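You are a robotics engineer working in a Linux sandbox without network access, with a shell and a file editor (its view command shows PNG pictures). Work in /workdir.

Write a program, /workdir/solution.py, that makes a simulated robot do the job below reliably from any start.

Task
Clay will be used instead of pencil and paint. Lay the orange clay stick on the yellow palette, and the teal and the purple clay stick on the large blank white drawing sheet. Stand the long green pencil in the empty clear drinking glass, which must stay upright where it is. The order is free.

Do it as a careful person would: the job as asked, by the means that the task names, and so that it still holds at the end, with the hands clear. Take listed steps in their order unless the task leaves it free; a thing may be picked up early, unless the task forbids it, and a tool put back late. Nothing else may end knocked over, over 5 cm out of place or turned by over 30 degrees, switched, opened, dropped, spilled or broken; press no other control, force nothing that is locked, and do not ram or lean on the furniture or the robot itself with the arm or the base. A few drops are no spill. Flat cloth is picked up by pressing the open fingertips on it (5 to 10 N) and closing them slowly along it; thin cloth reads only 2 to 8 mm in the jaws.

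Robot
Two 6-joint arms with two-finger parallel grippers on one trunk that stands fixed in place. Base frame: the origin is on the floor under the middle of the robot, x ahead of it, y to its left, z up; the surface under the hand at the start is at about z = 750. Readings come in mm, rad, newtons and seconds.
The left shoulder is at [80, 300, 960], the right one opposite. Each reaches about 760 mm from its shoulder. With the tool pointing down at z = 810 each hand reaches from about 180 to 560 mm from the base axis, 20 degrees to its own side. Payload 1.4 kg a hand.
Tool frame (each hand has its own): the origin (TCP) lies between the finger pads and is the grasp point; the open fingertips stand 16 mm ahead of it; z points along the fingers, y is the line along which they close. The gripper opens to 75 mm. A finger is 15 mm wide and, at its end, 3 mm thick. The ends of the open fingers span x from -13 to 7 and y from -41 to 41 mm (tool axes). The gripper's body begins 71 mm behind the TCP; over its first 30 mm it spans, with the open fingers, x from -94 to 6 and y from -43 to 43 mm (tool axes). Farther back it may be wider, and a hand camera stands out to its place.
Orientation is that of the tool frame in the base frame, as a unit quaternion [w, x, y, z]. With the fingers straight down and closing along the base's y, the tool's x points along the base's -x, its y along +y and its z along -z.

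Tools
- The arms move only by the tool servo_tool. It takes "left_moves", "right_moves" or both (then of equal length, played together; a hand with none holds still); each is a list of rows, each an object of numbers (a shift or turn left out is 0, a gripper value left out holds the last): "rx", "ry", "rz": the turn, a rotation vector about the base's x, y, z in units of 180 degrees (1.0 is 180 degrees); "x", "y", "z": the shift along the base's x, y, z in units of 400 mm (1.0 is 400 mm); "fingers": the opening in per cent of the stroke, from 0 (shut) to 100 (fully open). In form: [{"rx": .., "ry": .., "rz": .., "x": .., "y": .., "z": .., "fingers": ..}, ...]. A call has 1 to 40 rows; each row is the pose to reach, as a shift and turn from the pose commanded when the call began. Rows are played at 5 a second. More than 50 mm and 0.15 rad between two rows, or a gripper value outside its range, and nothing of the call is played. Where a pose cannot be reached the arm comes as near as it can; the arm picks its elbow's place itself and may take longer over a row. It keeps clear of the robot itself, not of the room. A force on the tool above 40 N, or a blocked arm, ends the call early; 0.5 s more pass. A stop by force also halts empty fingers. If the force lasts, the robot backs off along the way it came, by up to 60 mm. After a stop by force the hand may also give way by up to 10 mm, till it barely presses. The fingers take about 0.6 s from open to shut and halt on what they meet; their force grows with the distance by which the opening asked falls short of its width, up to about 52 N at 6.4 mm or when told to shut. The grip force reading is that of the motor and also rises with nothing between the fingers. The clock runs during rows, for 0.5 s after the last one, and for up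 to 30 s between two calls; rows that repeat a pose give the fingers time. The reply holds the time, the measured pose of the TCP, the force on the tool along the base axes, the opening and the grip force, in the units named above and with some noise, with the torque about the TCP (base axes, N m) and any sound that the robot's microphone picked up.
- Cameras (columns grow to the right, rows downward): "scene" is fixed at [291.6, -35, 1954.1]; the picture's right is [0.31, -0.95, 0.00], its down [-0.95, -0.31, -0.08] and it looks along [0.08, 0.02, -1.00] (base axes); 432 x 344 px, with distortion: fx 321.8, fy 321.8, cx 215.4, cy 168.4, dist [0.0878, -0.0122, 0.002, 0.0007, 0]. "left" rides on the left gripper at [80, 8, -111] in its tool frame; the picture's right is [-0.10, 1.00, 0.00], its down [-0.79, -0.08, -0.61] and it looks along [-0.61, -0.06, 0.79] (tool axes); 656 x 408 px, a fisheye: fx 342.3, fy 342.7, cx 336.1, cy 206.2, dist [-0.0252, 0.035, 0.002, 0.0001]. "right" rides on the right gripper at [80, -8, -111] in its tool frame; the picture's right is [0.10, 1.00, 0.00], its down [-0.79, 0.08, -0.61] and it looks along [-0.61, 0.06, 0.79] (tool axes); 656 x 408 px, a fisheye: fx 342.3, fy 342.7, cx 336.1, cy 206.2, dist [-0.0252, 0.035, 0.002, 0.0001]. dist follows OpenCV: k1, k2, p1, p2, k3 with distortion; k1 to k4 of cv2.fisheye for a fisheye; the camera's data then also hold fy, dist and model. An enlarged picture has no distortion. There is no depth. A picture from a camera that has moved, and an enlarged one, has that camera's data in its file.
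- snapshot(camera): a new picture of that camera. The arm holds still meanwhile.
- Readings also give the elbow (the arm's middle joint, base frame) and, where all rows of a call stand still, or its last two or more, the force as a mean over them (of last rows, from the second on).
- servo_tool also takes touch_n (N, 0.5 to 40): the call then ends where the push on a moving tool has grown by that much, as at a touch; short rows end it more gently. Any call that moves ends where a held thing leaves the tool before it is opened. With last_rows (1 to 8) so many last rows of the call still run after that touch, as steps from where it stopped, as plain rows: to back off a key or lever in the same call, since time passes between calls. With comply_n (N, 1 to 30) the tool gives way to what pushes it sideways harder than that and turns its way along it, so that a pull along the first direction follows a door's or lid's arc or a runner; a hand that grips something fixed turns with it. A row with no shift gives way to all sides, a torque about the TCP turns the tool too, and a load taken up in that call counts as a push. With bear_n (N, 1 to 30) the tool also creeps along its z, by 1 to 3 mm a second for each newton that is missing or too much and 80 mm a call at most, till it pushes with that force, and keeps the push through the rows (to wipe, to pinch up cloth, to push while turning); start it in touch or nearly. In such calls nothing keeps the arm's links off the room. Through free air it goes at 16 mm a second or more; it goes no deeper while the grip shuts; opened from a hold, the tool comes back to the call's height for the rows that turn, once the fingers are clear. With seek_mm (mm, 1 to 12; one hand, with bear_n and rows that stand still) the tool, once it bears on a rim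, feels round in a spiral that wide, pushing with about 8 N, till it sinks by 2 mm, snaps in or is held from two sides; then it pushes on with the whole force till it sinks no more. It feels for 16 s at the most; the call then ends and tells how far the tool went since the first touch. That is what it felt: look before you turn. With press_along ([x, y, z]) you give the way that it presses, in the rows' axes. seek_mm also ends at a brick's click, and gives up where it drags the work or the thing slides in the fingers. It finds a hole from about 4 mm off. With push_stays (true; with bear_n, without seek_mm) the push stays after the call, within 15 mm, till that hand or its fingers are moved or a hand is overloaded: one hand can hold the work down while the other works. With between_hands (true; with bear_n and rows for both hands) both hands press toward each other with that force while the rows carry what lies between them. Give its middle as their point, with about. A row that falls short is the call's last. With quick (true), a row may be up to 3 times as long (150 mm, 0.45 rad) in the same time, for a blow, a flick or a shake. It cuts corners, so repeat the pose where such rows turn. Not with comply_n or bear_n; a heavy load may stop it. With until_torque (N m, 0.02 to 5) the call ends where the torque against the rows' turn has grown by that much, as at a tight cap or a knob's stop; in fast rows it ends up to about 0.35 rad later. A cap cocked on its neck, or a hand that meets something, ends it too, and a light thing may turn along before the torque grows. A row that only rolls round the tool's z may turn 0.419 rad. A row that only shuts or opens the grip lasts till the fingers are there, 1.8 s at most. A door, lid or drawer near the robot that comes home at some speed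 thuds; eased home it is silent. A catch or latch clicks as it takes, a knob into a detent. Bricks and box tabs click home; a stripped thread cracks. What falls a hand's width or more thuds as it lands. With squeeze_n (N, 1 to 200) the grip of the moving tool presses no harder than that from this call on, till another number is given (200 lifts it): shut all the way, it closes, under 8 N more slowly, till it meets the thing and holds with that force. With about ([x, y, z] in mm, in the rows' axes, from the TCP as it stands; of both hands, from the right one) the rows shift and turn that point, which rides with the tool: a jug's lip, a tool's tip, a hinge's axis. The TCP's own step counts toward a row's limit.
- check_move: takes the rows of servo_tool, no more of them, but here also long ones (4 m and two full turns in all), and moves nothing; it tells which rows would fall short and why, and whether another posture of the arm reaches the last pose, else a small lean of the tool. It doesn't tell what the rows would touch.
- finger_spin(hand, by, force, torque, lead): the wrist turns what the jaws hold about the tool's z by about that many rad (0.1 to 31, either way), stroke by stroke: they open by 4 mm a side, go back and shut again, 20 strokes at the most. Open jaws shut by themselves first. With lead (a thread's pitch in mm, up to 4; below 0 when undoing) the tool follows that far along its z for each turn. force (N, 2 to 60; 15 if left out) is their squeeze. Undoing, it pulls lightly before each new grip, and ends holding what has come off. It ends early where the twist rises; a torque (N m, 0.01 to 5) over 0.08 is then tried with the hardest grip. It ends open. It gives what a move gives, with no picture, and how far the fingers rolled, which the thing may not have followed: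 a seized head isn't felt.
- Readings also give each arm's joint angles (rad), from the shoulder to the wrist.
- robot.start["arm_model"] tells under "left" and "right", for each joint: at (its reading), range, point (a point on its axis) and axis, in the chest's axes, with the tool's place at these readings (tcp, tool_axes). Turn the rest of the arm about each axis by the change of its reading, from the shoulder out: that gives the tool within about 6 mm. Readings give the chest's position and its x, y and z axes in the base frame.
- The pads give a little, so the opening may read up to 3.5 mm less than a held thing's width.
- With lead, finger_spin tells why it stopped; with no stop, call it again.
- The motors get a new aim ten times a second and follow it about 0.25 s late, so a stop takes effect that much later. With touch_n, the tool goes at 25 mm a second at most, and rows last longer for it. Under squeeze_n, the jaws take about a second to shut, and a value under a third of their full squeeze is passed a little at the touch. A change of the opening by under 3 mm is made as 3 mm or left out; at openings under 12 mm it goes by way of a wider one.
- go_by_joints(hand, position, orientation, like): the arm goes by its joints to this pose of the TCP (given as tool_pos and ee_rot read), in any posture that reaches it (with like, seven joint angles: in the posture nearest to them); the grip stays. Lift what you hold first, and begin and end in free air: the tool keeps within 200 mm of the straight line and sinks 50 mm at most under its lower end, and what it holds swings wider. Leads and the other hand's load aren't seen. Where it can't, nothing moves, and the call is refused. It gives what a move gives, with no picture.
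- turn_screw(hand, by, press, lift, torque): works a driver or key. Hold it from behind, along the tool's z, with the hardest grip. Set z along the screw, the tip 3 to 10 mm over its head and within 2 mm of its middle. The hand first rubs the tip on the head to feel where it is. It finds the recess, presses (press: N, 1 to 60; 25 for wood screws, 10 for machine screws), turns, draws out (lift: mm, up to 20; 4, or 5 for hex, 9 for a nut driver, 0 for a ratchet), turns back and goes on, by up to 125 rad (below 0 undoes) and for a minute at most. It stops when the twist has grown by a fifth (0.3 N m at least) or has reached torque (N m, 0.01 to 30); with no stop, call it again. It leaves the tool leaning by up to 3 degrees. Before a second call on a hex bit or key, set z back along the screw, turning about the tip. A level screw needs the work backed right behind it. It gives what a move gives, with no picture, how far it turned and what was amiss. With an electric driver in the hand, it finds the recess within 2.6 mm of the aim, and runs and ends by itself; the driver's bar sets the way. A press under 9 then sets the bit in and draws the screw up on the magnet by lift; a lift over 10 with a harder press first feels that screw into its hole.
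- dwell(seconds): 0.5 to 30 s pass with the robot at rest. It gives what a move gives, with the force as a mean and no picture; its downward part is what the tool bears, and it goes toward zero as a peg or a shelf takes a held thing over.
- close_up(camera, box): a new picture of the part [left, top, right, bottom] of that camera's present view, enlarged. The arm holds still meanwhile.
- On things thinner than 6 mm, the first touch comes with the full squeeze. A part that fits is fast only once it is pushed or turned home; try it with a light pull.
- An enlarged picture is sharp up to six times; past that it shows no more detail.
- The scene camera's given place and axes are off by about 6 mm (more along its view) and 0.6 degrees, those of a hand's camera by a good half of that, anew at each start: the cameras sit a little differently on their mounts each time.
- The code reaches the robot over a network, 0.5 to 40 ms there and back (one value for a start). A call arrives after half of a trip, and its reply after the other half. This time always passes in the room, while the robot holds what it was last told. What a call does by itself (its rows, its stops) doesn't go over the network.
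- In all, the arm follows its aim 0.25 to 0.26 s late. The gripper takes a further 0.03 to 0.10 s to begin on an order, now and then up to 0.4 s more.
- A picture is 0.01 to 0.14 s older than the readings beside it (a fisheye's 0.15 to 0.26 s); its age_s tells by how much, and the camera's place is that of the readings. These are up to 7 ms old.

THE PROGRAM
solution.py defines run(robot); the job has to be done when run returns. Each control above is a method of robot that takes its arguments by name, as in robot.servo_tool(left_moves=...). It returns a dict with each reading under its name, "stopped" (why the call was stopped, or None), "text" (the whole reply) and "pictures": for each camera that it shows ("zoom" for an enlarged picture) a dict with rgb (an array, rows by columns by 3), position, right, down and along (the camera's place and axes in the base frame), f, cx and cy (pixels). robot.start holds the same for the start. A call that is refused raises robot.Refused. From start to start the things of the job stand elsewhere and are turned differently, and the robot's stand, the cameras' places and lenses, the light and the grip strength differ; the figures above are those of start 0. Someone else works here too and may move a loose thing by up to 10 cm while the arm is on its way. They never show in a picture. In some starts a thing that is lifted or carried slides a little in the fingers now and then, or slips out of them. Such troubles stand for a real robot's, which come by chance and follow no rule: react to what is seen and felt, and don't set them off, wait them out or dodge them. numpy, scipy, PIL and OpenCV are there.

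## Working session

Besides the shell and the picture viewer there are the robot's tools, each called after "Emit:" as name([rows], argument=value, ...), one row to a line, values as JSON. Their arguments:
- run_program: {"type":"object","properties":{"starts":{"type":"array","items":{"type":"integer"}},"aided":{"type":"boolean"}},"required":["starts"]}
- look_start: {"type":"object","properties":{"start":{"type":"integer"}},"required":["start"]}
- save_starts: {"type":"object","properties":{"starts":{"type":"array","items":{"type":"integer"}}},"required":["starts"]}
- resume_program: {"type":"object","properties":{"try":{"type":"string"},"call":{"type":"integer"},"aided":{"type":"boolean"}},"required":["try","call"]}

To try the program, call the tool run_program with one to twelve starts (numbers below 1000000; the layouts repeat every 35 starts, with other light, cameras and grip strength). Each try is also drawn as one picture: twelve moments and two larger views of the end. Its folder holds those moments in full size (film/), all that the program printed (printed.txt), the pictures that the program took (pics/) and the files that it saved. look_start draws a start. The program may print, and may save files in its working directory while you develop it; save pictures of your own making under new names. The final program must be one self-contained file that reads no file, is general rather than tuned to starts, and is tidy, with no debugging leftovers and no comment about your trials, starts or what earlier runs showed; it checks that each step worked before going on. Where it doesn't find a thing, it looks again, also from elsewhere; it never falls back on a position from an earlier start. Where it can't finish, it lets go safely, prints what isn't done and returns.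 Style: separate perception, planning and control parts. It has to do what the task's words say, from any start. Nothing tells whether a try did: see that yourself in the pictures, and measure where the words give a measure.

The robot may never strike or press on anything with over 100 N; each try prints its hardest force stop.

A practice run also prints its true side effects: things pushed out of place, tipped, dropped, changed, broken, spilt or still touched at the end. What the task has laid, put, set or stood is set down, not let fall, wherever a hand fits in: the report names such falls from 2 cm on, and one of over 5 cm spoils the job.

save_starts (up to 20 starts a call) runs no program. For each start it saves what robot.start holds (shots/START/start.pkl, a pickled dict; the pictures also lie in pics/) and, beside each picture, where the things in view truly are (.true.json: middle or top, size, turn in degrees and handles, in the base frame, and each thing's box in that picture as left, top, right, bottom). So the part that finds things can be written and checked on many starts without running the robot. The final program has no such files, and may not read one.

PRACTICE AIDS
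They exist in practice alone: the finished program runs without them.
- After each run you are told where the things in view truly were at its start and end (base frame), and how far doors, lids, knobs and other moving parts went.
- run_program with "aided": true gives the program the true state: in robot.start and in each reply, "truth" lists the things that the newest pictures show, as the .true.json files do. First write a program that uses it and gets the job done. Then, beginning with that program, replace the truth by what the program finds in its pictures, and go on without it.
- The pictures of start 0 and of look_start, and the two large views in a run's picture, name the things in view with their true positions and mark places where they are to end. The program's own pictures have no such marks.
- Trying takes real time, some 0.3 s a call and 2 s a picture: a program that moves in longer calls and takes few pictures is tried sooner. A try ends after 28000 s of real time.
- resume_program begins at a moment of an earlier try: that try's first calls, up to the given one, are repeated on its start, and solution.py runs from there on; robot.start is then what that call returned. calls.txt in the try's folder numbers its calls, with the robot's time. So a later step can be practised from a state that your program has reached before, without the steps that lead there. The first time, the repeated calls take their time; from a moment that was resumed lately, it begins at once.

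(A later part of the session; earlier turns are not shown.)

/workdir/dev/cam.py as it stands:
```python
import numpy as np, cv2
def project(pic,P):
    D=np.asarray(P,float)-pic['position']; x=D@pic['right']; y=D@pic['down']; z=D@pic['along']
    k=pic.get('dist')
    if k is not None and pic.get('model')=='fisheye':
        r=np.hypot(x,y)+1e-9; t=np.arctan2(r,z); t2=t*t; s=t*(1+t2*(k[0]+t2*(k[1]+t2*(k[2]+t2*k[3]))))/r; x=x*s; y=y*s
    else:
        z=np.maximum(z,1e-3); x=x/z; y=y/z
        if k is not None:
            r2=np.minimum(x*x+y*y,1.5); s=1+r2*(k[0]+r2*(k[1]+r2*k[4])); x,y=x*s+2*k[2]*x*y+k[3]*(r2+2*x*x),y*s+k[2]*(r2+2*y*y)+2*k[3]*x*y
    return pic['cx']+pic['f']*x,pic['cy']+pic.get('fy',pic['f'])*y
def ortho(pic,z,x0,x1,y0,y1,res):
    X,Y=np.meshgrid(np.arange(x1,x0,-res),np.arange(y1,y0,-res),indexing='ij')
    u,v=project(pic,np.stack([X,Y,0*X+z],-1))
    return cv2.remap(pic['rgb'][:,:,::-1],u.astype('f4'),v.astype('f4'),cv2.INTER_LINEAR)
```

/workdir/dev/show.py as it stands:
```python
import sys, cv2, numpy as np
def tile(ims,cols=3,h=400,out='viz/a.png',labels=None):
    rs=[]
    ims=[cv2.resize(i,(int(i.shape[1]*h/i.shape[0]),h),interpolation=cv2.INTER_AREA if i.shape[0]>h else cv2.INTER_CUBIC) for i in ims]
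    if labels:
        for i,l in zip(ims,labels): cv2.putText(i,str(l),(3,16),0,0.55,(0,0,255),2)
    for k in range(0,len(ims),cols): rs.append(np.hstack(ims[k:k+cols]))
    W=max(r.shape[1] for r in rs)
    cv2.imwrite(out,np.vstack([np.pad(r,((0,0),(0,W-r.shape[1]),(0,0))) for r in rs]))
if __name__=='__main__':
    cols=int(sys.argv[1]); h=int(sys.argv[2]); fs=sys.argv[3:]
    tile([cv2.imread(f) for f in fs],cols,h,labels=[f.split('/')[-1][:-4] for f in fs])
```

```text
truly, at the end (base frame, mm): clay stick middle [474.0, -205.0, 755.0]; paint palette middle [275.0, -358.0, 756.0], turned 77.0 degrees; clay stick middle [587.0, 21.0, 755.0]; drawing sheet middle [410.0, 99.0, 750.0], its own corners [[585.0, 147.0, 750.0], [423.0, 281.0, 750.0], [234.0, 52.0, 750.0], [396.0, -82.0, 750.0]], 100% lying open; clay stick middle [516.0, 276.0, 755.0]; pencil middle [494.0, -53.0, 753.0], turned -123.0 degrees; water glass middle [614.0, -122.0, 816.0], turned 15.0 degrees; mobile phone middle [305.0, -153.0, 754.0], turned 142.0 degrees; water jug middle [589.0, -405.0, 815.0], turned 175.0 degrees; paint box middle [700.0, -269.0, 758.0], turned 47.0 degrees; paper sheet middle [774.0, 44.0, 751.0], its own corners [[956.0, 58.0, 750.0], [822.0, 220.0, 751.0], [594.0, 30.0, 755.0], [727.0, -131.0, 750.0]], 100% lying open; paper sheet middle [803.0, -17.0, 750.0], its own corners [[984.0, -11.0, 750.0], [858.0, 156.0, 751.0], [621.0, -23.0, 750.0], [748.0, -191.0, 750.0]], 100% lying open; pale paper sheet middle [757.0, 141.0, 750.0], its own corners [[935.0, 105.0, 750.0], [850.0, 297.0, 750.0], [579.0, 176.0, 750.0], [664.0, -16.0, 750.0]], 100% lying open; art brush middle [803.0, -293.0, 755.0], turned 47.0 degrees; paper sheet middle [788.0, 146.0, 750.0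], its own corners [[967.0, 114.0, 750.0], [878.0, 304.0, 750.0], [609.0, 179.0, 750.0], [698.0, -12.0, 750.0]], 100% lying open
truly, parts that move: phone power button slides from 0 (shut) to 1 (open) mm: -0 at the start, -0 to -0 on the way, -0 at the end; phone volume button slides from 0 (shut) to 1 (open) mm: -0 at the start, -0 to -0 on the way, -0 at the end; clay box flap turns from 0 (shut) to 170 (open) degrees: 0 at the start, 0 to 0 on the way, 0 at the end; clay tray slides from 0 (shut) to 150 (open) mm: -0 at the start, -0 to -0 on the way, -0 at the end
18.361910581588745

start 10: the program ran to its end; ended at 19 s after 21 calls; force stops 0; side effects: none; picture: runs/005_start10/film.png
truly, at the start (base frame, mm): clay stick middle [509.0, -170.0, 755.0]; paint palette middle [337.0, -311.0, 756.0], turned 30.0 degrees; clay stick middle [622.0, 57.0, 755.0]; drawing sheet middle [445.0, 135.0, 750.0], its own corners [[621.0, 182.0, 750.0], [459.0, 316.0, 750.0], [270.0, 87.0, 750.0], [431.0, -47.0, 750.0]], 100% lying open; clay stick middle [552.0, 311.0, 755.0]; pencil middle [532.0, -21.0, 753.0], turned 61.0 degrees; water glass middle [595.0, -160.0, 816.0], turned -164.0 degrees; phone power button middle [309.0, -138.0, 754.0], slid to -0.0 (shut 0.0, open 1.0); mobile phone middle [340.0, -118.0, 754.0], turned 142.0 degrees; water jug middle [624.0, -370.0, 815.0], turned 175.0 degrees; phone volume button middle [285.0, -120.0, 754.0], slid to -0.0 (shut 0.0, open 1.0); modelling clay box middle [752.0, 266.0, 760.0], turned 140.0 degrees; paint box middle [736.0, -234.0, 758.0], turned 47.0 degrees; clay tray middle [752.0, 266.0, 754.0], slid to -0.0 (shut 0.0, open 150.0); pale paper sheet middle [792.0, 176.0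, 750.0], its own corners [[971.0, 140.0, 750.0], [885.0, 332.0, 750.0], [614.0, 212.0, 750.0], [699.0, 20.0, 750.0]], 100% lying open; clay box flap middle [813.0, 215.0, 759.0], turned to 0.0 degrees (shut 0.0, open 170.0)
truly, at the end (base frame, mm): clay stick middle [509.0, -170.0, 755.0]; paint palette middle [337.0, -311.0, 756.0], turned 30.0 degrees; clay stick middle [622.0, 57.0, 755.0]; drawing sheet middle [445.0, 135.0, 750.0], its own corners [[621.0, 182.0, 750.0], [459.0, 316.0, 750.0], [270.0, 87.0, 750.0], [431.0, -47.0, 750.0]], 100% lying open; clay stick middle [552.0, 311.0, 755.0]; pencil middle [532.0, -21.0, 753.0], turned 61.0 degrees; water glass middle [595.0, -160.0, 816.0], turned -164.0 degrees; mobile phone middle [340.0, -118.0, 754.0], turned 142.0 degrees; phone power button middle [309.0, -138.0, 754.0], slid to -0.0 (shut 0.0, open 1.0); water jug middle [624.0, -370.0, 815.0], turned 175.0 degrees; paint box middle [736.0, -234.0, 758.0], turned 47.0 degrees; paper sheet middle [810.0, 80.0, 751.0], its own corners [[991.0, 94.0, 750.0], [857.0, 255.0, 751.0], [629.0, 65.0, 754.0], [762.0, -96.0, 750.0]], 100% lying open; paper sheet middle [838.0, 18.0, 750.0], its own corners [[1020.0, 24.0, 750.0], [893.0, 191.0, 751.0], [656.0, 12.0, 750.0], [783.0, -155.0, 750.0]], 100% lying open; art brush middle [838.0, -258.0, 755.0], turned 47.0 degrees
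truly, parts that move: phone power button slides from 0 (shut) to 1 (open) mm: -0 at the start, -0 to -0 on the way, -0 at the end; phone volume button slides from 0 (shut) to 1 (open) mm: -0 at the start, -0 to -0 on the way, -0 at the end; clay tray slides from 0 (shut) to 150 (open) mm: -0 at the start, -0 to -0 on the way, -0 at the end; clay box flap turns from 0 (shut) to 170 (open) degrees: 0 at the start, 0 to 0 on the way, 0 at the end
21.07731056213379

start 12: the program ran to its end; ended at 19 s after 20 calls; force stops 0; side effects: none; picture: runs/005_start12/film.png
truly, at the start (base frame, mm): clay stick middle [439.0, -241.0, 755.0]; paint palette middle [330.0, -350.0, 756.0], turned -57.0 degrees; clay stick middle [552.0, -14.0, 755.0]; drawing sheet middle [374.0, 64.0, 750.0], its own corners [[550.0, 112.0, 750.0], [388.0, 245.0, 750.0], [199.0, 16.0, 750.0], [361.0, -117.0, 750.0]], 100% lying open; clay stick middle [481.0, 240.0, 755.0]; pencil middle [431.0, -131.0, 753.0], turned -140.0 degrees; water glass middle [547.0, -247.0, 816.0], turned 154.0 degrees; water jug middle [554.0, -440.0, 815.0], turned 175.0 degrees; mobile phone middle [269.0, -189.0, 754.0], turned 142.0 degrees; phone power button middle [238.0, -209.0, 754.0], slid to -0.0 (shut 0.0, open 1.0); phone volume button middle [215.0, -190.0, 754.0], slid to -0.0 (shut 0.0, open 1.0); paint box middle [665.0, -304.0, 758.0], turned 47.0 degrees; modelling clay box middle [681.0, 195.0, 760.0], turned 140.0 degrees; clay box flap middle [743.0, 144.0, 759.0], turned to 0.0 degrees (shut 0.0, open 170.0); pale paper sheet middle [722.0, 105.0, 750.0], its own corners [[900.0, 70.0, 750.0], [815.0, 262.0, 750.0], [543.0, 141.0, 750.0], [629.0, -51.0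, 750.0]], 100% lying open; art brush middle [767.0, -329.0, 755.0], turned 47.0 degrees
truly, at the end (base frame, mm): clay stick middle [439.0, -241.0, 755.0]; paint palette middle [330.0, -350.0, 756.0], turned -57.0 degrees; clay stick middle [552.0, -14.0, 755.0]; drawing sheet middle [374.0, 64.0, 750.0], its own corners [[550.0, 112.0, 750.0], [388.0, 245.0, 750.0], [199.0, 16.0, 750.0], [361.0, -117.0, 750.0]], 100% lying open; clay stick middle [481.0, 240.0, 755.0]; pencil middle [431.0, -131.0, 753.0], turned -140.0 degrees; water glass middle [547.0, -247.0, 816.0], turned 154.0 degrees; mobile phone middle [269.0, -189.0, 754.0], turned 142.0 degrees; paper sheet middle [739.0, 9.0, 751.0], its own corners [[920.0, 23.0, 750.0], [786.0, 185.0, 751.0], [558.0, -6.0, 755.0], [692.0, -167.0, 750.0]], 100% lying open; paint box middle [665.0, -304.0, 758.0], turned 47.0 degrees; paper sheet middle [767.0, -53.0, 750.0], its own corners [[949.0, -47.0, 750.0], [822.0, 121.0, 751.0], [585.0, -58.0, 750.0], [712.0, -226.0, 750.0]], 100% lying open; water jug middle [554.0, -440.0, 815.0], turned 175.0 degrees; pale paper sheet middle [722.0, 105.0, 750.0], its own corners [[900.0, 70.0, 750.0], [815.0, 262.0, 750.0], [543.0, 141.0, 750.0], [629.0, -51.0, 750.0]], 100% lying open; paper sheet middle [753.0, 111.0, 750.0], its own corners [[932.0, 79.0, 750.0], [843.0, 269.0, 750.0], [574.0, 143.0, 750.0], [662.0, -47.0, 750.0]], 100% lying open; modelling clay box middle [681.0, 195.0, 760.0], turned 140.0 degrees; clay box flap middle [743.0, 144.0, 759.0], turned to 0.0 degrees (shut 0.0, open 170.0)
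truly, parts that move: phone power button slides from 0 (shut) to 1 (open) mm: -0 at the start, -0 to -0 on the way, -0 at the end; phone volume button slides from 0 (shut) to 1 (open) mm: -0 at the start, -0 to -0 on the way, -0 at the end; clay box flap turns from 0 (shut) to 170 (open) degrees: 0 at the start, 0 to 0 on the way, 0 at the end; clay tray slides from 0 (shut) to 150 (open) mm: -0 at the start, -0 to -0 on the way, -0 at the end
19.188247680664062

start 18: the program ran to its end; ended at 19 s after 20 calls; force stops 0; side effects: none; picture: runs/005_start18/film.png
truly, at the start (base frame, mm): clay stick middle [474.0, -205.0, 755.0]; paint palette middle [304.0, -345.0, 756.0], turned 1.0 degrees; clay stick middle [587.0, 21.0, 755.0]; drawing sheet middle [410.0, 99.0, 750.0], its own corners [[585.0, 147.0, 750.0], [423.0, 281.0, 750.0], [234.0, 52.0, 750.0], [396.0, -82.0, 750.0]], 100% lying open; clay stick middle [516.0, 276.0, 755.0]; pencil middle [518.0, -202.0, 753.0], turned 143.0 degrees; water glass middle [547.0, -128.0, 816.0], turned 26.0 degrees; mobile phone middle [305.0, -153.0, 754.0], turned 142.0 degrees; water jug middle [589.0, -405.0, 815.0], turned 175.0 degrees; phone power button middle [273.0, -174.0, 754.0], slid to -0.0 (shut 0.0, open 1.0); phone volume button middle [250.0, -155.0, 754.0], slid to -0.0 (shut 0.0, open 1.0); paint box middle [700.0, -269.0, 758.0], turned 47.0 degrees; modelling clay box middle [717.0, 231.0, 760.0], turned 140.0 degrees; clay tray middle [717.0, 230.0, 754.0], slid to -0.0 (shut 0.0, open 150.0); pale paper sheet middle [757.0, 141.0, 750.0], its own corners [[935.0, 105.0, 750.0], [850.0, 297.0, 750.0], [579.0, 176.0, 750.0], [664.0, -16.0, 750.0]], 100% lying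 open; clay box flap middle [778.0, 180.0, 759.0], turned to 0.0 degrees (shut 0.0, open 170.0)
truly, at the end (base frame, mm): clay stick middle [474.0, -205.0, 755.0]; paint palette middle [304.0, -345.0, 756.0], turned 1.0 degrees; clay stick middle [587.0, 21.0, 755.0]; drawing sheet middle [410.0, 99.0, 750.0], its own corners [[585.0, 147.0, 750.0], [423.0, 281.0, 750.0], [234.0, 52.0, 750.0], [396.0, -82.0, 750.0]], 100% lying open; clay stick middle [516.0, 276.0, 755.0]; pencil middle [518.0, -202.0, 753.0], turned 143.0 degrees; water glass middle [547.0, -128.0, 816.0], turned 26.0 degrees; mobile phone middle [305.0, -153.0, 754.0], turned 142.0 degrees; water jug middle [589.0, -405.0, 815.0], turned 175.0 degrees; paint box middle [700.0, -269.0, 758.0], turned 47.0 degrees; paper sheet middle [774.0, 44.0, 751.0], its own corners [[956.0, 58.0, 750.0], [822.0, 220.0, 751.0], [594.0, 30.0, 755.0], [727.0, -131.0, 750.0]], 100% lying open; paper sheet middle [803.0, -17.0, 750.0], its own corners [[984.0, -11.0, 750.0], [858.0, 156.0, 751.0], [621.0, -23.0, 750.0], [748.0, -191.0, 750.0]], 100% lying open; pale paper sheet middle [757.0, 141.0, 750.0], its own corners [[935.0, 105.0, 750.0], [850.0, 297.0, 750.0], [579.0, 176.0, 750.0], [664.0, -16.0, 750.0]], 100% lying open; art brush middle [803.0, -293.0, 755.0], turned 47.0 degrees; paper sheet middle [788.0, 146.0, 750.0], its own corners [[967.0, 114.0, 750.0], [878.0, 304.0, 750.0], [609.0, 179.0, 750.0], [698.0, -12.0, 750.0]], 100% lying open; modelling clay box middle [717.0, 231.0, 760.0], turned 140.0 degrees
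truly, parts that move: phone power button slides from 0 (shut) to 1 (open) mm: -0 at the start, -0 to -0 on the way, -0 at the end; phone volume button slides from 0 (shut) to 1 (open) mm: -0 at the start, -0 to -0 on the way, -0 at the end; clay tray slides from 0 (shut) to 150 (open) mm: -0 at the start, -0 to -0 on the way, -0 at the end; clay box flap turns from 0 (shut) to 170 (open) degrees: 0 at the start, 0 to 0 on the way, 0 at the end
20.474487781524658

start 22: the program ran to its end; ended at 19 s after 20 calls; force stops 0; side effects: none; picture: runs/005_start22/film.png
truly, at the start (base frame, mm): clay stick middle [480.0, 240.0, 755.0]; paint palette middle [389.0, 22.0, 756.0], turned -76.0 degrees; clay stick middle [400.0, 480.0, 755.0]; drawing sheet middle [219.0, 410.0, 750.0], its own corners [[310.0, 568.0, 750.0], [101.0, 548.0, 750.0], [129.0, 252.0, 750.0], [338.0, 272.0, 750.0]], 100% lying open; clay stick middle [170.0, 610.0, 755.0]; pencil middle [473.0, 278.0, 753.0], turned 172.0 degrees; water glass middle [540.0, 379.0, 816.0], turned 56.0 degrees; mobile phone middle [324.0, 157.0, 754.0], turned -173.0 degrees; phone power button middle [316.0, 121.0, 754.0], slid to -0.0 (shut 0.0, open 1.0); sketch book middle [430.0, -542.0, 959.0], turned 92.0 degrees; sketch book middle [460.0, -548.0, 941.0], turned 90.0 degrees; water jug middle [703.0, 180.0, 815.0], turned -140.0 degrees; paint box middle [685.0, 355.0, 758.0], turned 92.0 degrees; paper sheet middle [516.0, 629.0, 751.0], its own corners [[635.0, 767.0, 750.0], [425.0, 787.0, 751.0], [399.0, 491.0, 755.0], [607.0, 471.0, 750.0]], 100% lying open; paper sheet middle [580.0, 605.0, 750.0], its own corners [[704.0, 738.0, 750.0], [496.0, 767.0, 751.0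], [455.0, 473.0, 750.0], [663.0, 444.0, 750.0]], 100% lying open; pale paper sheet middle [436.0, 685.0, 750.0], its own corners [[587.0, 786.0, 750.0], [391.0, 861.0, 750.0], [284.0, 584.0, 750.0], [480.0, 508.0, 750.0]], 100% lying open
truly, at the end (base frame, mm): clay stick middle [480.0, 240.0, 755.0]; paint palette middle [389.0, 22.0, 756.0], turned -76.0 degrees; clay stick middle [400.0, 480.0, 755.0]; drawing sheet middle [219.0, 410.0, 750.0], its own corners [[310.0, 568.0, 750.0], [101.0, 548.0, 750.0], [129.0, 252.0, 750.0], [338.0, 272.0, 750.0]], 100% lying open; pencil middle [473.0, 278.0, 753.0], turned 172.0 degrees; water glass middle [540.0, 379.0, 816.0], turned 56.0 degrees; modelling clay box middle [344.0, 720.0, 760.0], turned -175.0 degrees; phone volume button middle [286.0, 117.0, 754.0], slid to -0.0 (shut 0.0, open 1.0); pale paper sheet middle [436.0, 685.0, 750.0], its own corners [[587.0, 786.0, 750.0], [391.0, 861.0, 750.0], [284.0, 584.0, 750.0], [480.0, 508.0, 750.0]], 100% lying open; mobile phone middle [324.0, 157.0, 754.0], turned -173.0 degrees; paper sheet middle [516.0, 629.0, 751.0], its own corners [[635.0, 767.0, 750.0], [425.0, 787.0, 751.0], [399.0, 491.0, 755.0], [607.0, 471.0, 750.0]], 100% lying open; clay box flap middle [423.0, 727.0, 759.0], turned to 0.0 degrees (shut 0.0, open 170.0); water jug middle [703.0, 180.0, 815.0], turned -140.0 degrees; paper sheet middle [454.0, 711.0, 750.0], its own corners [[603.0, 814.0, 750.0], [406.0, 886.0, 750.0], [304.0, 607.0, 750.0], [502.0, 535.0, 750.0]], 100% lying open; paper sheet middle [580.0, 605.0, 750.0], its own corners [[704.0, 738.0, 750.0], [496.0, 767.0, 751.0], [455.0, 473.0, 750.0], [663.0, 444.0, 750.0]], 100% lying open; paper sheet middle [543.0, 701.0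, 751.0], its own corners [[725.0, 701.0, 750.0], [604.0, 872.0, 750.0], [361.0, 701.0, 751.0], [482.0, 529.0, 751.0]], 100% lying open
truly, parts that move: phone power button slides from 0 (shut) to 1 (open) mm: -0 at the start, -0 to -0 on the way, -0 at the end; clay box flap turns from 0 (shut) to 170 (open) degrees: 0 at the start, 0 to 0 on the way, 0 at the end; clay tray slides from 0 (shut) to 150 (open) mm: -0 at the start, -0 to -0 on the way, -0 at the end; phone volume button slides from 0 (shut) to 1 (open) mm: -0 at the start, -0 to -0 on the way, -0 at the end
20.210526704788208

start 24: the program ran to its end; ended at 18 s after 18 calls; force stops 0; side effects: candle was pushed out of place; picture: runs/005_start24/film.png
truly, at the start (base frame, mm): clay stick middle [480.0, 240.0, 755.0]; paint palette middle [445.0, -2.0, 756.0], turned 17.0 degrees; clay stick middle [400.0, 480.0, 755.0]; drawing sheet middle [219.0, 410.0, 750.0], its own corners [[310.0, 568.0, 750.0], [101.0, 548.0, 750.0], [129.0, 252.0, 750.0], [338.0, 272.0, 750.0]], 100% lying open; clay stick middle [170.0, 610.0, 755.0]; pencil middle [412.0, 310.0, 753.0], turned 92.0 degrees; water glass middle [558.0, 369.0, 816.0], turned -27.0 degrees; mobile phone middle [324.0, 157.0, 754.0], turned -173.0 degrees; phone power button middle [316.0, 121.0, 754.0], slid to -0.0 (shut 0.0, open 1.0); phone volume button middle [286.0, 117.0, 754.0], slid to -0.0 (shut 0.0, open 1.0); sketch book middle [430.0, -542.0, 959.0], turned 92.0 degrees; sketch book middle [460.0, -548.0, 941.0], turned 90.0 degrees; water jug middle [703.0, 180.0, 815.0], turned -140.0 degrees; paint box middle [685.0, 355.0, 758.0], turned 92.0 degrees; paper sheet middle [516.0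, 629.0, 751.0], its own corners [[635.0, 767.0, 750.0], [425.0, 787.0, 751.0], [399.0, 491.0, 755.0], [607.0, 471.0, 750.0]], 100% lying open; paper sheet middle [580.0, 605.0, 750.0], its own corners [[704.0, 738.0, 750.0], [496.0, 767.0, 751.0], [455.0, 473.0, 750.0], [663.0, 444.0, 750.0]], 100% lying open
truly, at the end (base frame, mm): clay stick middle [480.0, 240.0, 755.0]; paint palette middle [445.0, -2.0, 756.0], turned 17.0 degrees; clay stick middle [400.0, 480.0, 755.0]; drawing sheet middle [219.0, 410.0, 750.0], its own corners [[310.0, 568.0, 750.0], [101.0, 548.0, 750.0], [129.0, 252.0, 750.0], [338.0, 272.0, 750.0]], 100% lying open; clay stick middle [170.0, 610.0, 755.0]; pencil middle [412.0, 310.0, 753.0], turned 92.0 degrees; water glass middle [558.0, 369.0, 816.0], turned -27.0 degrees; modelling clay box middle [344.0, 720.0, 760.0], turned -175.0 degrees; clay tray middle [344.0, 720.0, 754.0], slid to -0.0 (shut 0.0, open 150.0); phone volume button middle [286.0, 117.0, 754.0], slid to -0.0 (shut 0.0, open 1.0); pale paper sheet middle [436.0, 685.0, 750.0], its own corners [[587.0, 786.0, 750.0], [391.0, 861.0, 750.0], [284.0, 584.0, 750.0], [480.0, 508.0, 750.0]], 100% lying open; mobile phone middle [324.0, 157.0, 754.0], turned -173.0 degrees; paper sheet middle [516.0, 629.0, 751.0], its own corners [[635.0, 767.0, 750.0], [425.0, 787.0, 751.0], [399.0, 491.0, 755.0], [607.0, 471.0, 750.0]], 100% lying open; clay box flap middle [423.0, 727.0, 759.0], turned to 0.0 degrees (shut 0.0, open 170.0); water jug middle [703.0, 180.0, 815.0], turned -140.0 degrees; paper sheet middle [454.0, 711.0, 750.0], its own corners [[603.0, 814.0, 750.0], [406.0, 886.0, 750.0], [304.0, 607.0, 750.0], [502.0, 535.0, 750.0]], 100% lying open
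truly, parts that move: phone power button slides from 0 (shut) to 1 (open) mm: -0 at the start, -0 to -0 on the way, -0 at the end; phone volume button slides from 0 (shut) to 1 (open) mm: -0 at the start, -0 to -0 on the way, -0 at the end; clay tray slides from 0 (shut) to 150 (open) mm: -0 at the start, -0 to -0 on the way, -0 at the end; clay box flap turns from 0 (shut) to 170 (open) degrees: 0 at the start, 0 to 0 on the way, 0 at the end
24.07664155960083

start 29: the program ran to its end; ended at 19 s after 20 calls; force stops 0; side effects: none; picture: runs/005_start29/film.png
truly, at the start (base frame, mm): clay stick middle [439.0, -241.0, 755.0]; paint palette middle [337.0, -355.0, 756.0], turned 45.0 degrees; clay stick middle [552.0, -14.0, 755.0]; drawing sheet middle [374.0, 64.0, 750.0], its own corners [[550.0, 112.0, 750.0], [388.0, 245.0, 750.0], [199.0, 16.0, 750.0], [361.0, -117.0, 750.0]], 100% lying open; clay stick middle [481.0, 240.0, 755.0]; pencil middle [408.0, -101.0, 753.0], turned 42.0 degrees; water glass middle [477.0, -153.0, 816.0], turned 163.0 degrees; water jug middle [554.0, -440.0, 815.0], turned 175.0 degrees; mobile phone middle [269.0, -189.0, 754.0], turned 142.0 degrees; phone power button middle [238.0, -209.0, 754.0], slid to -0.0 (shut 0.0, open 1.0); phone volume button middle [215.0, -190.0, 754.0], slid to -0.0 (shut 0.0, open 1.0); paint box middle [665.0, -304.0, 758.0], turned 47.0 degrees; modelling clay box middle [681.0, 195.0, 760.0], turned 140.0 degrees; clay tray middle [682.0, 195.0, 754.0], slid to -0.0 (shut 0.0, open 150.0); art brush middle [767.0, -329.0, 755.0], turned 47.0 degrees; clay box flap middle [743.0, 144.0, 759.0], turned to 0.0 degrees (shut 0.0, open 170.0)
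truly, at the end (base frame, mm): clay stick middle [439.0, -241.0, 755.0]; paint palette middle [337.0, -355.0, 756.0], turned 45.0 degrees; clay stick middle [552.0, -14.0, 755.0]; drawing sheet middle [374.0, 64.0, 750.0], its own corners [[550.0, 112.0, 750.0], [388.0, 245.0, 750.0], [199.0, 16.0, 750.0], [361.0, -117.0, 750.0]], 100% lying open; clay stick middle [481.0, 240.0, 755.0]; pencil middle [408.0, -101.0, 753.0], turned 42.0 degrees; water glass middle [477.0, -153.0, 816.0], turned 163.0 degrees; mobile phone middle [269.0, -189.0, 754.0], turned 142.0 degrees; paper sheet middle [739.0, 9.0, 751.0], its own corners [[920.0, 23.0, 750.0], [786.0, 185.0, 751.0], [558.0, -6.0, 755.0], [692.0, -167.0, 750.0]], 100% lying open; paint box middle [665.0, -304.0, 758.0], turned 47.0 degrees; paper sheet middle [767.0, -53.0, 750.0], its own corners [[949.0, -47.0, 750.0], [822.0, 121.0, 751.0], [585.0, -58.0, 750.0], [712.0, -226.0, 750.0]], 100% lying open; water jug middle [554.0, -440.0, 815.0], turned 175.0 degrees; pale paper sheet middle [722.0, 105.0, 750.0], its own corners [[900.0, 70.0, 750.0], [815.0, 262.0, 750.0], [543.0, 141.0, 750.0], [629.0, -51.0, 750.0]], 100% lying open; paper sheet middle [753.0, 111.0, 750.0], its own corners [[932.0, 79.0, 750.0], [843.0, 269.0, 750.0], [574.0, 143.0, 750.0], [662.0, -47.0, 750.0]], 100% lying open; modelling clay box middle [681.0, 195.0, 760.0], turned 140.0 degrees; clay box flap middle [743.0, 144.0, 759.0], turned to 0.0 degrees (shut 0.0, open 170.0)
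truly, parts that move: phone power button slides from 0 (shut) to 1 (open) mm: -0 at the start, -0 to -0 on the way, -0 at the end; phone volume button slides from 0 (shut) to 1 (open) mm: -0 at the start, -0 to -0 on the way, -0 at the end; clay tray slides from 0 (shut) to 150 (open) mm: -0 at the start, -0 to -0 on the way, -0 at the end; clay box flap turns from 0 (shut) to 170 (open) degrees: 0 at the start, 0 to 0 on the way, 0 at the end
20.384856939315796

start 31: the program ran to its end; ended at 18 s after 21 calls; force stops 0; side effects: none; picture: runs/005_start31/film.png
truly, at the start (base frame, mm): clay stick middle [439.0, -241.0, 755.0]; paint palette middle [295.0, -391.0, 756.0], turned 114.0 degrees; clay stick middle [552.0, -14.0, 755.0]; drawing sheet middle [374.0, 64.0, 750.0], its own corners [[550.0, 112.0, 750.0], [388.0, 245.0, 750.0], [199.0, 16.0, 750.0], [361.0, -117.0, 750.0]], 100% lying open; clay stick middle [481.0, 240.0, 755.0]; pencil middle [446.0, -87.0, 753.0], turned 39.0 degrees; water glass middle [492.0, -161.0, 816.0], turned 32.0 degrees; water jug middle [554.0, -440.0, 815.0], turned 175.0 degrees; mobile phone middle [269.0, -189.0, 754.0], turned 142.0 degrees; phone power button middle [238.0, -209.0, 754.0], slid to -0.0 (shut 0.0, open 1.0); phone volume button middle [215.0, -190.0, 754.0], slid to -0.0 (shut 0.0, open 1.0); paint box middle [665.0, -304.0, 758.0], turned 47.0 degrees; modelling clay box middle [681.0, 195.0, 760.0], turned 140.0 degrees; clay tray middle [682.0, 195.0, 754.0], slid to -0.0 (shut 0.0, open 150.0); clay box flap middle [743.0, 144.0, 759.0], turned to 0.0 degrees (shut 0.0, open 170.0); pale paper sheet middle [722.0, 105.0, 750.0], its own corners [[900.0,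 70.0, 750.0], [815.0, 262.0, 750.0], [543.0, 141.0, 750.0], [629.0, -51.0, 750.0]], 100% lying open
truly, at the end (base frame, mm): clay stick middle [439.0, -241.0, 755.0]; paint palette middle [295.0, -391.0, 756.0], turned 114.0 degrees; clay stick middle [552.0, -14.0, 755.0]; drawing sheet middle [374.0, 64.0, 750.0], its own corners [[550.0, 112.0, 750.0], [388.0, 245.0, 750.0], [199.0, 16.0, 750.0], [361.0, -117.0, 750.0]], 100% lying open; clay stick middle [481.0, 240.0, 755.0]; pencil middle [446.0, -87.0, 753.0], turned 39.0 degrees; water glass middle [492.0, -161.0, 816.0], turned 32.0 degrees; mobile phone middle [269.0, -189.0, 754.0], turned 142.0 degrees; paint box middle [665.0, -304.0, 758.0], turned 47.0 degrees; paper sheet middle [739.0, 9.0, 751.0], its own corners [[920.0, 23.0, 750.0], [786.0, 185.0, 751.0], [558.0, -6.0, 755.0], [692.0, -167.0, 750.0]], 100% lying open; paper sheet middle [767.0, -53.0, 750.0], its own corners [[949.0, -47.0, 750.0], [822.0, 121.0, 751.0], [585.0, -58.0, 750.0], [712.0, -226.0, 750.0]], 100% lying open; water jug middle [554.0, -440.0, 815.0], turned 175.0 degrees; pale paper sheet middle [722.0, 105.0, 750.0], its own corners [[900.0, 70.0, 750.0], [815.0, 262.0, 750.0], [543.0, 141.0, 750.0], [629.0, -51.0, 750.0]], 100% lying open; paper sheet middle [753.0, 111.0, 750.0], its own corners [[932.0, 79.0, 750.0], [843.0, 269.0, 750.0], [574.0, 143.0, 750.0], [662.0, -47.0, 750.0]], 100% lying open; modelling clay box middle [681.0, 195.0, 760.0], turned 140.0 degrees; clay box flap middle [743.0, 144.0, 759.0], turned to 0.0 degrees (shut 0.0, open 170.0)
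truly, parts that move: phone power button slides from 0 (shut) to 1 (open) mm: -0 at the start, -0 to -0 on the way, -0 at the end; phone volume button slides from 0 (shut) to 1 (open) mm: -0 at the start, -0 to -0 on the way, -0 at the end; clay tray slides from 0 (shut) to 150 (open) mm: -0 at the start, -0 to -0 on the way, -0 at the end; clay box flap turns from 0 (shut) to 170 (open) degrees: 0 at the start, 0 to 0 on the way, 0 at the end
18.67655086517334

start 34: the program ran to its end; ended at 19 s after 18 calls; force stops 0; side effects: candle was pushed out of place; picture: runs/005_start34/film.png
truly, at the start (base frame, mm): clay stick middle [480.0, 240.0, 755.0]; paint palette middle [428.0, -21.0, 756.0], turned 1.0 degrees; clay stick middle [400.0, 480.0, 755.0]; drawing sheet middle [219.0, 410.0, 750.0], its own corners [[310.0, 568.0, 750.0], [101.0, 548.0, 750.0], [129.0, 252.0, 750.0], [338.0, 272.0, 750.0]], 100% lying open; clay stick middle [170.0, 610.0, 755.0]; pencil middle [488.0, 273.0, 753.0], turned 0.0 degrees; water glass middle [455.0, 406.0, 816.0], turned 97.0 degrees; mobile phone middle [324.0, 157.0, 754.0], turned -173.0 degrees; phone power button middle [316.0, 121.0, 754.0], slid to -0.0 (shut 0.0, open 1.0); sketch book middle [430.0, -542.0, 959.0], turned 92.0 degrees; sketch book middle [460.0, -548.0, 941.0], turned 90.0 degrees; water jug middle [703.0, 180.0, 815.0], turned -140.0 degrees; paint box middle [685.0, 355.0, 758.0], turned 92.0 degrees; paper sheet middle [516.0, 629.0, 751.0], its own corners [[635.0, 767.0, 750.0], [425.0, 787.0, 751.0], [399.0, 491.0, 755.0], [607.0, 471.0, 750.0]], 100% lying open; paper sheet middle [580.0, 605.0, 750.0], its own corners [[704.0, 738.0, 750.0],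 [496.0, 767.0, 751.0], [455.0, 473.0, 750.0], [663.0, 444.0, 750.0]], 100% lying open; pale paper sheet middle [436.0, 685.0, 750.0], its own corners [[587.0, 786.0, 750.0], [391.0, 861.0, 750.0], [284.0, 584.0, 750.0], [480.0, 508.0, 750.0]], 100% lying open
truly, at the end (base frame, mm): clay stick middle [480.0, 240.0, 755.0]; paint palette middle [428.0, -21.0, 756.0], turned 1.0 degrees; clay stick middle [400.0, 480.0, 755.0]; drawing sheet middle [219.0, 410.0, 750.0], its own corners [[310.0, 568.0, 750.0], [101.0, 548.0, 750.0], [129.0, 252.0, 750.0], [338.0, 272.0, 750.0]], 100% lying open; clay stick middle [170.0, 610.0, 755.0]; pencil middle [488.0, 273.0, 753.0], turned 0.0 degrees; water glass middle [455.0, 406.0, 816.0], turned 97.0 degrees; phone volume button middle [286.0, 117.0, 754.0], slid to -0.0 (shut 0.0, open 1.0); modelling clay box middle [344.0, 720.0, 760.0], turned -175.0 degrees; mobile phone middle [324.0, 157.0, 754.0], turned -173.0 degrees; pale paper sheet middle [436.0, 685.0, 750.0], its own corners [[587.0, 786.0, 750.0], [391.0, 861.0, 750.0], [284.0, 584.0, 750.0], [480.0, 508.0, 750.0]], 100% lying open; water jug middle [703.0, 180.0, 815.0], turned -140.0 degrees; paper sheet middle [516.0, 629.0, 751.0], its own corners [[635.0, 767.0, 750.0], [425.0, 787.0, 751.0], [399.0, 491.0, 755.0], [607.0, 471.0, 750.0]], 100% lying open; clay box flap middle [423.0, 727.0, 759.0], turned to 0.0 degrees (shut 0.0, open 170.0); paper sheet middle [454.0, 711.0, 750.0], its own corners [[603.0, 814.0, 750.0], [406.0, 886.0, 750.0], [304.0, 607.0, 750.0], [502.0, 535.0, 750.0]], 100% lying open; paper sheet middle [580.0, 605.0, 750.0], its own corners [[704.0, 738.0, 750.0], [496.0, 767.0, 751.0], [455.0, 473.0, 750.0], [663.0, 444.0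, 750.0]], 100% lying open
truly, parts that move: phone power button slides from 0 (shut) to 1 (open) mm: -0 at the start, -0 to -0 on the way, -0 at the end; clay tray slides from 0 (shut) to 150 (open) mm: -0 at the start, -0 to -0 on the way, -0 at the end; clay box flap turns from 0 (shut) to 170 (open) degrees: 0 at the start, 0 to 0 on the way, 0 at the end; phone volume button slides from 0 (shut) to 1 (open) mm: -0 at the start, -0 to -0 on the way, -0 at the end
20.017101526260376
```

```bash
cd /workdir
ls runs/005_start24/film; python3 dev/show.py 3 380 $(ls runs/005_start24/film/* | sed -n '1p;4p;6p') runs/005_start24/pics/000_scene.png $(ls runs/005_start24/pics/*scene.png | tail -1) runs/005_start24/pics/000_right.png
```

```text
00_0s.png
01_0s.png
02_6s.png
03_6s.png
04_6s.png
05_6s.png
06_12s.png
07_12s.png
08_18s.png
09_18s.png
10_18s.png
11_18s.png
```

View /workdir/viz/a.png

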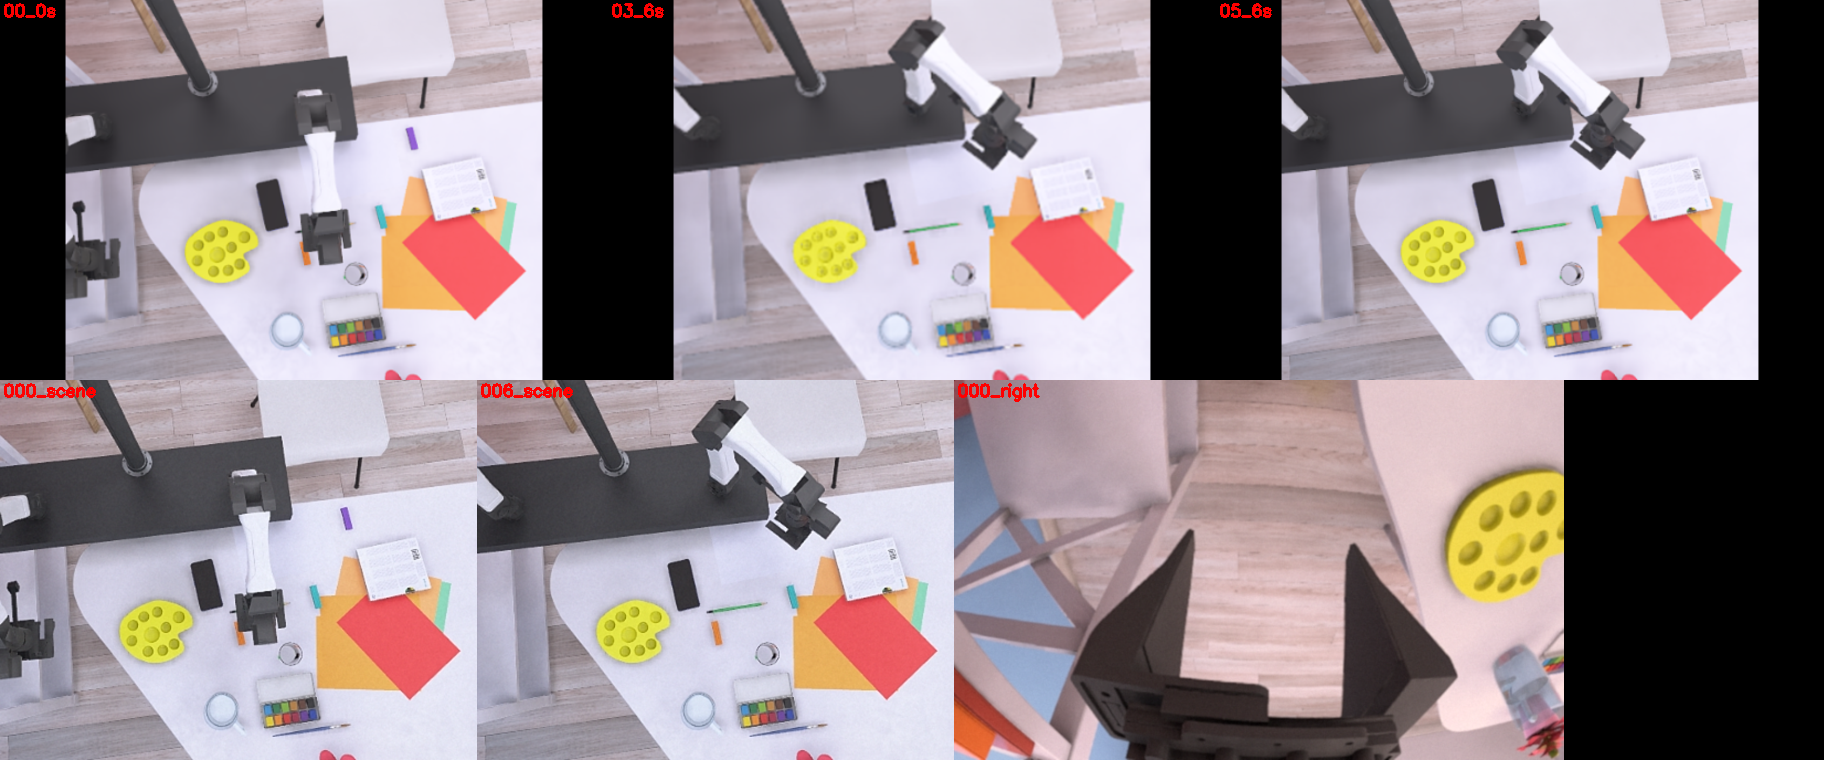

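```bash
cd /workdir
cat > dev/data.py <<'E'
import pickle,json,glob,numpy as np
def truth(s):
    T={}; sticks=[]
    for a in json.load(open(f'shots/{s%35}/pics/000_scene.true.json'))['things']:
        if a['name']=='clay stick': sticks.append(a)
        else: T[a['name']]=a
    for n,a in zip(('orange','teal','purple'),sticks): T[n]=a
    return T
def logs(pat='runs/005_start*'):
    for d in sorted(glob.glob(pat),key=lambda d:int(d.split('start')[1])):
        yield int(d.split('start')[1]),pickle.load(open(d+'/log.pkl','rb'))
E
cat > dev/col.py <<'E'
import sys; sys.path.insert(0,'dev')
from cam import *; from data import *; from show import tile
def bal(rgb):
    m=rgb.min(2); w=np.median(rgb[m>=np.percentile(m,75)],0); return rgb/w,w
rng=dict(orange=(5,42),teal=(150,205),purple=(245,300),pencil=(95,155))
out=[];lab=[]
for s,L in logs():
    T=truth(s); o=[]
    tiles=[r['pictures']['zoom'] for t,r,_ in L if t=='tile']
    for n in('orange','teal','purple','pencil','paint palette','paper'):
        c=np.array(T[n]['centre']) if n!='paper' else np.array(T['teal']['centre'])+(np.array(T['teal']['centre'])-T['drawing sheet']['centre'])*0.55
        best=min(tiles,key=lambda p:np.hypot(*(np.array(project(p,c))-[216,171])/[216,171]))
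        im,w=bal(best['rgb']); im=ortho(dict(best,rgb=im.astype('f4')),755,c[0]-35,c[0]+35,c[1]-35,c[1]+35,1)
        hsv=cv2.cvtColor(im,cv2.COLOR_BGR2HSV); lo,hi=rng.get(n,(45,80) if n!='paper' else (5,45))
        m=(hsv[...,0]>lo)&(hsv[...,0]<hi)&(hsv[...,1]>0.3); m=cv2.erode(m.astype('u1'),np.ones((3,3)))>0
        o.append(f"{n[:3]} {np.median(hsv[m],0)[0]:.0f}/{np.median(hsv[m],0)[1]:.2f}/{np.median(hsv[m],0)[2]:.2f}" if m.any() else n[:3]+' -')
    print(s,len(tiles),' | '.join(o),w)
    c=np.array(T['water glass']['centre'])+[0,0,66]
    best=min(tiles,key=lambda p:np.hypot(*(np.array(project(p,c))-[216,171])/[216,171]))
    out.append(ortho(best,882,c[0]-90,c[0]+90,c[1]-90,c[1]+90,0.75)); lab.append(s)
    if 'water jug' in T:
        c=np.array(T['water jug']['centre'])+[0,0,65]
        best=min(tiles,key=lambda p:np.hypot(*(np.array(project(p,c))-[216,171])/[216,171]))
        out.append(ortho(best,882,c[0]-90,c[0]+90,c[1]-90,c[1]+90,0.75)); lab.append(s)
tile(out,8,220,labels=lab)
E
python3 dev/col.py
```

```text
1 8 ora 26/0.74/0.99 | tea 178/0.63/0.79 | pur - | pen 132/0.58/0.78 | pai 61/0.76/1.12 | pap 36/0.66/1.03 [222. 218. 234.]
2 9 ora 26/0.75/1.01 | tea 175/0.63/0.79 | pur 269/0.49/0.76 | pen 132/0.60/0.80 | pai 61/0.70/1.06 | pap 34/0.69/1.06 [193. 204. 240.]
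5 9 ora 26/0.73/0.99 | tea 181/0.63/0.82 | pur 266/0.53/0.84 | pen 135/0.57/0.84 | pai 60/0.74/0.98 | pap 35/0.67/1.05 [242. 246. 255.]
7 9 ora 25/0.71/1.01 | tea 186/0.65/0.85 | pur 263/0.54/0.87 | pen 140/0.59/0.80 | pai 60/0.66/0.99 | pap 33/0.66/1.05 [242. 246. 255.]
10 9 ora 27/0.74/1.00 | tea 177/0.63/0.83 | pur 269/0.52/0.80 | pen 132/0.60/0.82 | pai 60/0.74/1.02 | pap 35/0.67/1.06 [231. 216. 231.]
12 8 ora 26/0.76/1.00 | tea 175/0.64/0.79 | pur 268/0.51/0.80 | pen 130/0.51/0.81 | pai 60/0.71/1.07 | pap 34/0.71/1.06 [203. 201. 235.]
18 8 ora 26/0.76/1.01 | tea 176/0.65/0.79 | pur 269/0.51/0.77 | pen 130/0.47/0.80 | pai 61/0.75/1.17 | pap 34/0.69/1.05 [209. 212. 243.]
22 8 ora 27/0.73/1.03 | tea 178/0.64/0.83 | pur 268/0.51/0.76 | pen 133/0.56/0.85 | pai 60/0.62/1.05 | pap 34/0.69/1.03 [207. 212. 243.]
24 6 ora 27/0.73/1.00 | tea 176/0.63/0.76 | pur - | pen 132/0.56/0.83 | pai 60/0.70/1.06 | pap 36/0.63/1.01 [230. 231. 246.]
29 8 ora 27/0.75/1.00 | tea 176/0.64/0.81 | pur 268/0.52/0.80 | pen 131/0.56/0.83 | pai 60/0.77/1.02 | pap 35/0.69/1.05 [216. 211. 232.]
31 9 ora 27/0.75/1.02 | tea 176/0.63/0.83 | pur 270/0.51/0.79 | pen 131/0.56/0.82 | pai 60/0.76/0.96 | pap 36/0.69/1.06 [240. 208. 211.]
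34 6 ora 26/0.72/1.00 | tea 175/0.62/0.72 | pur 269/0.50/0.73 | pen 136/0.53/0.77 | pai 61/0.68/1.12 | pap 33/0.70/1.03 [231. 225. 252.]
```

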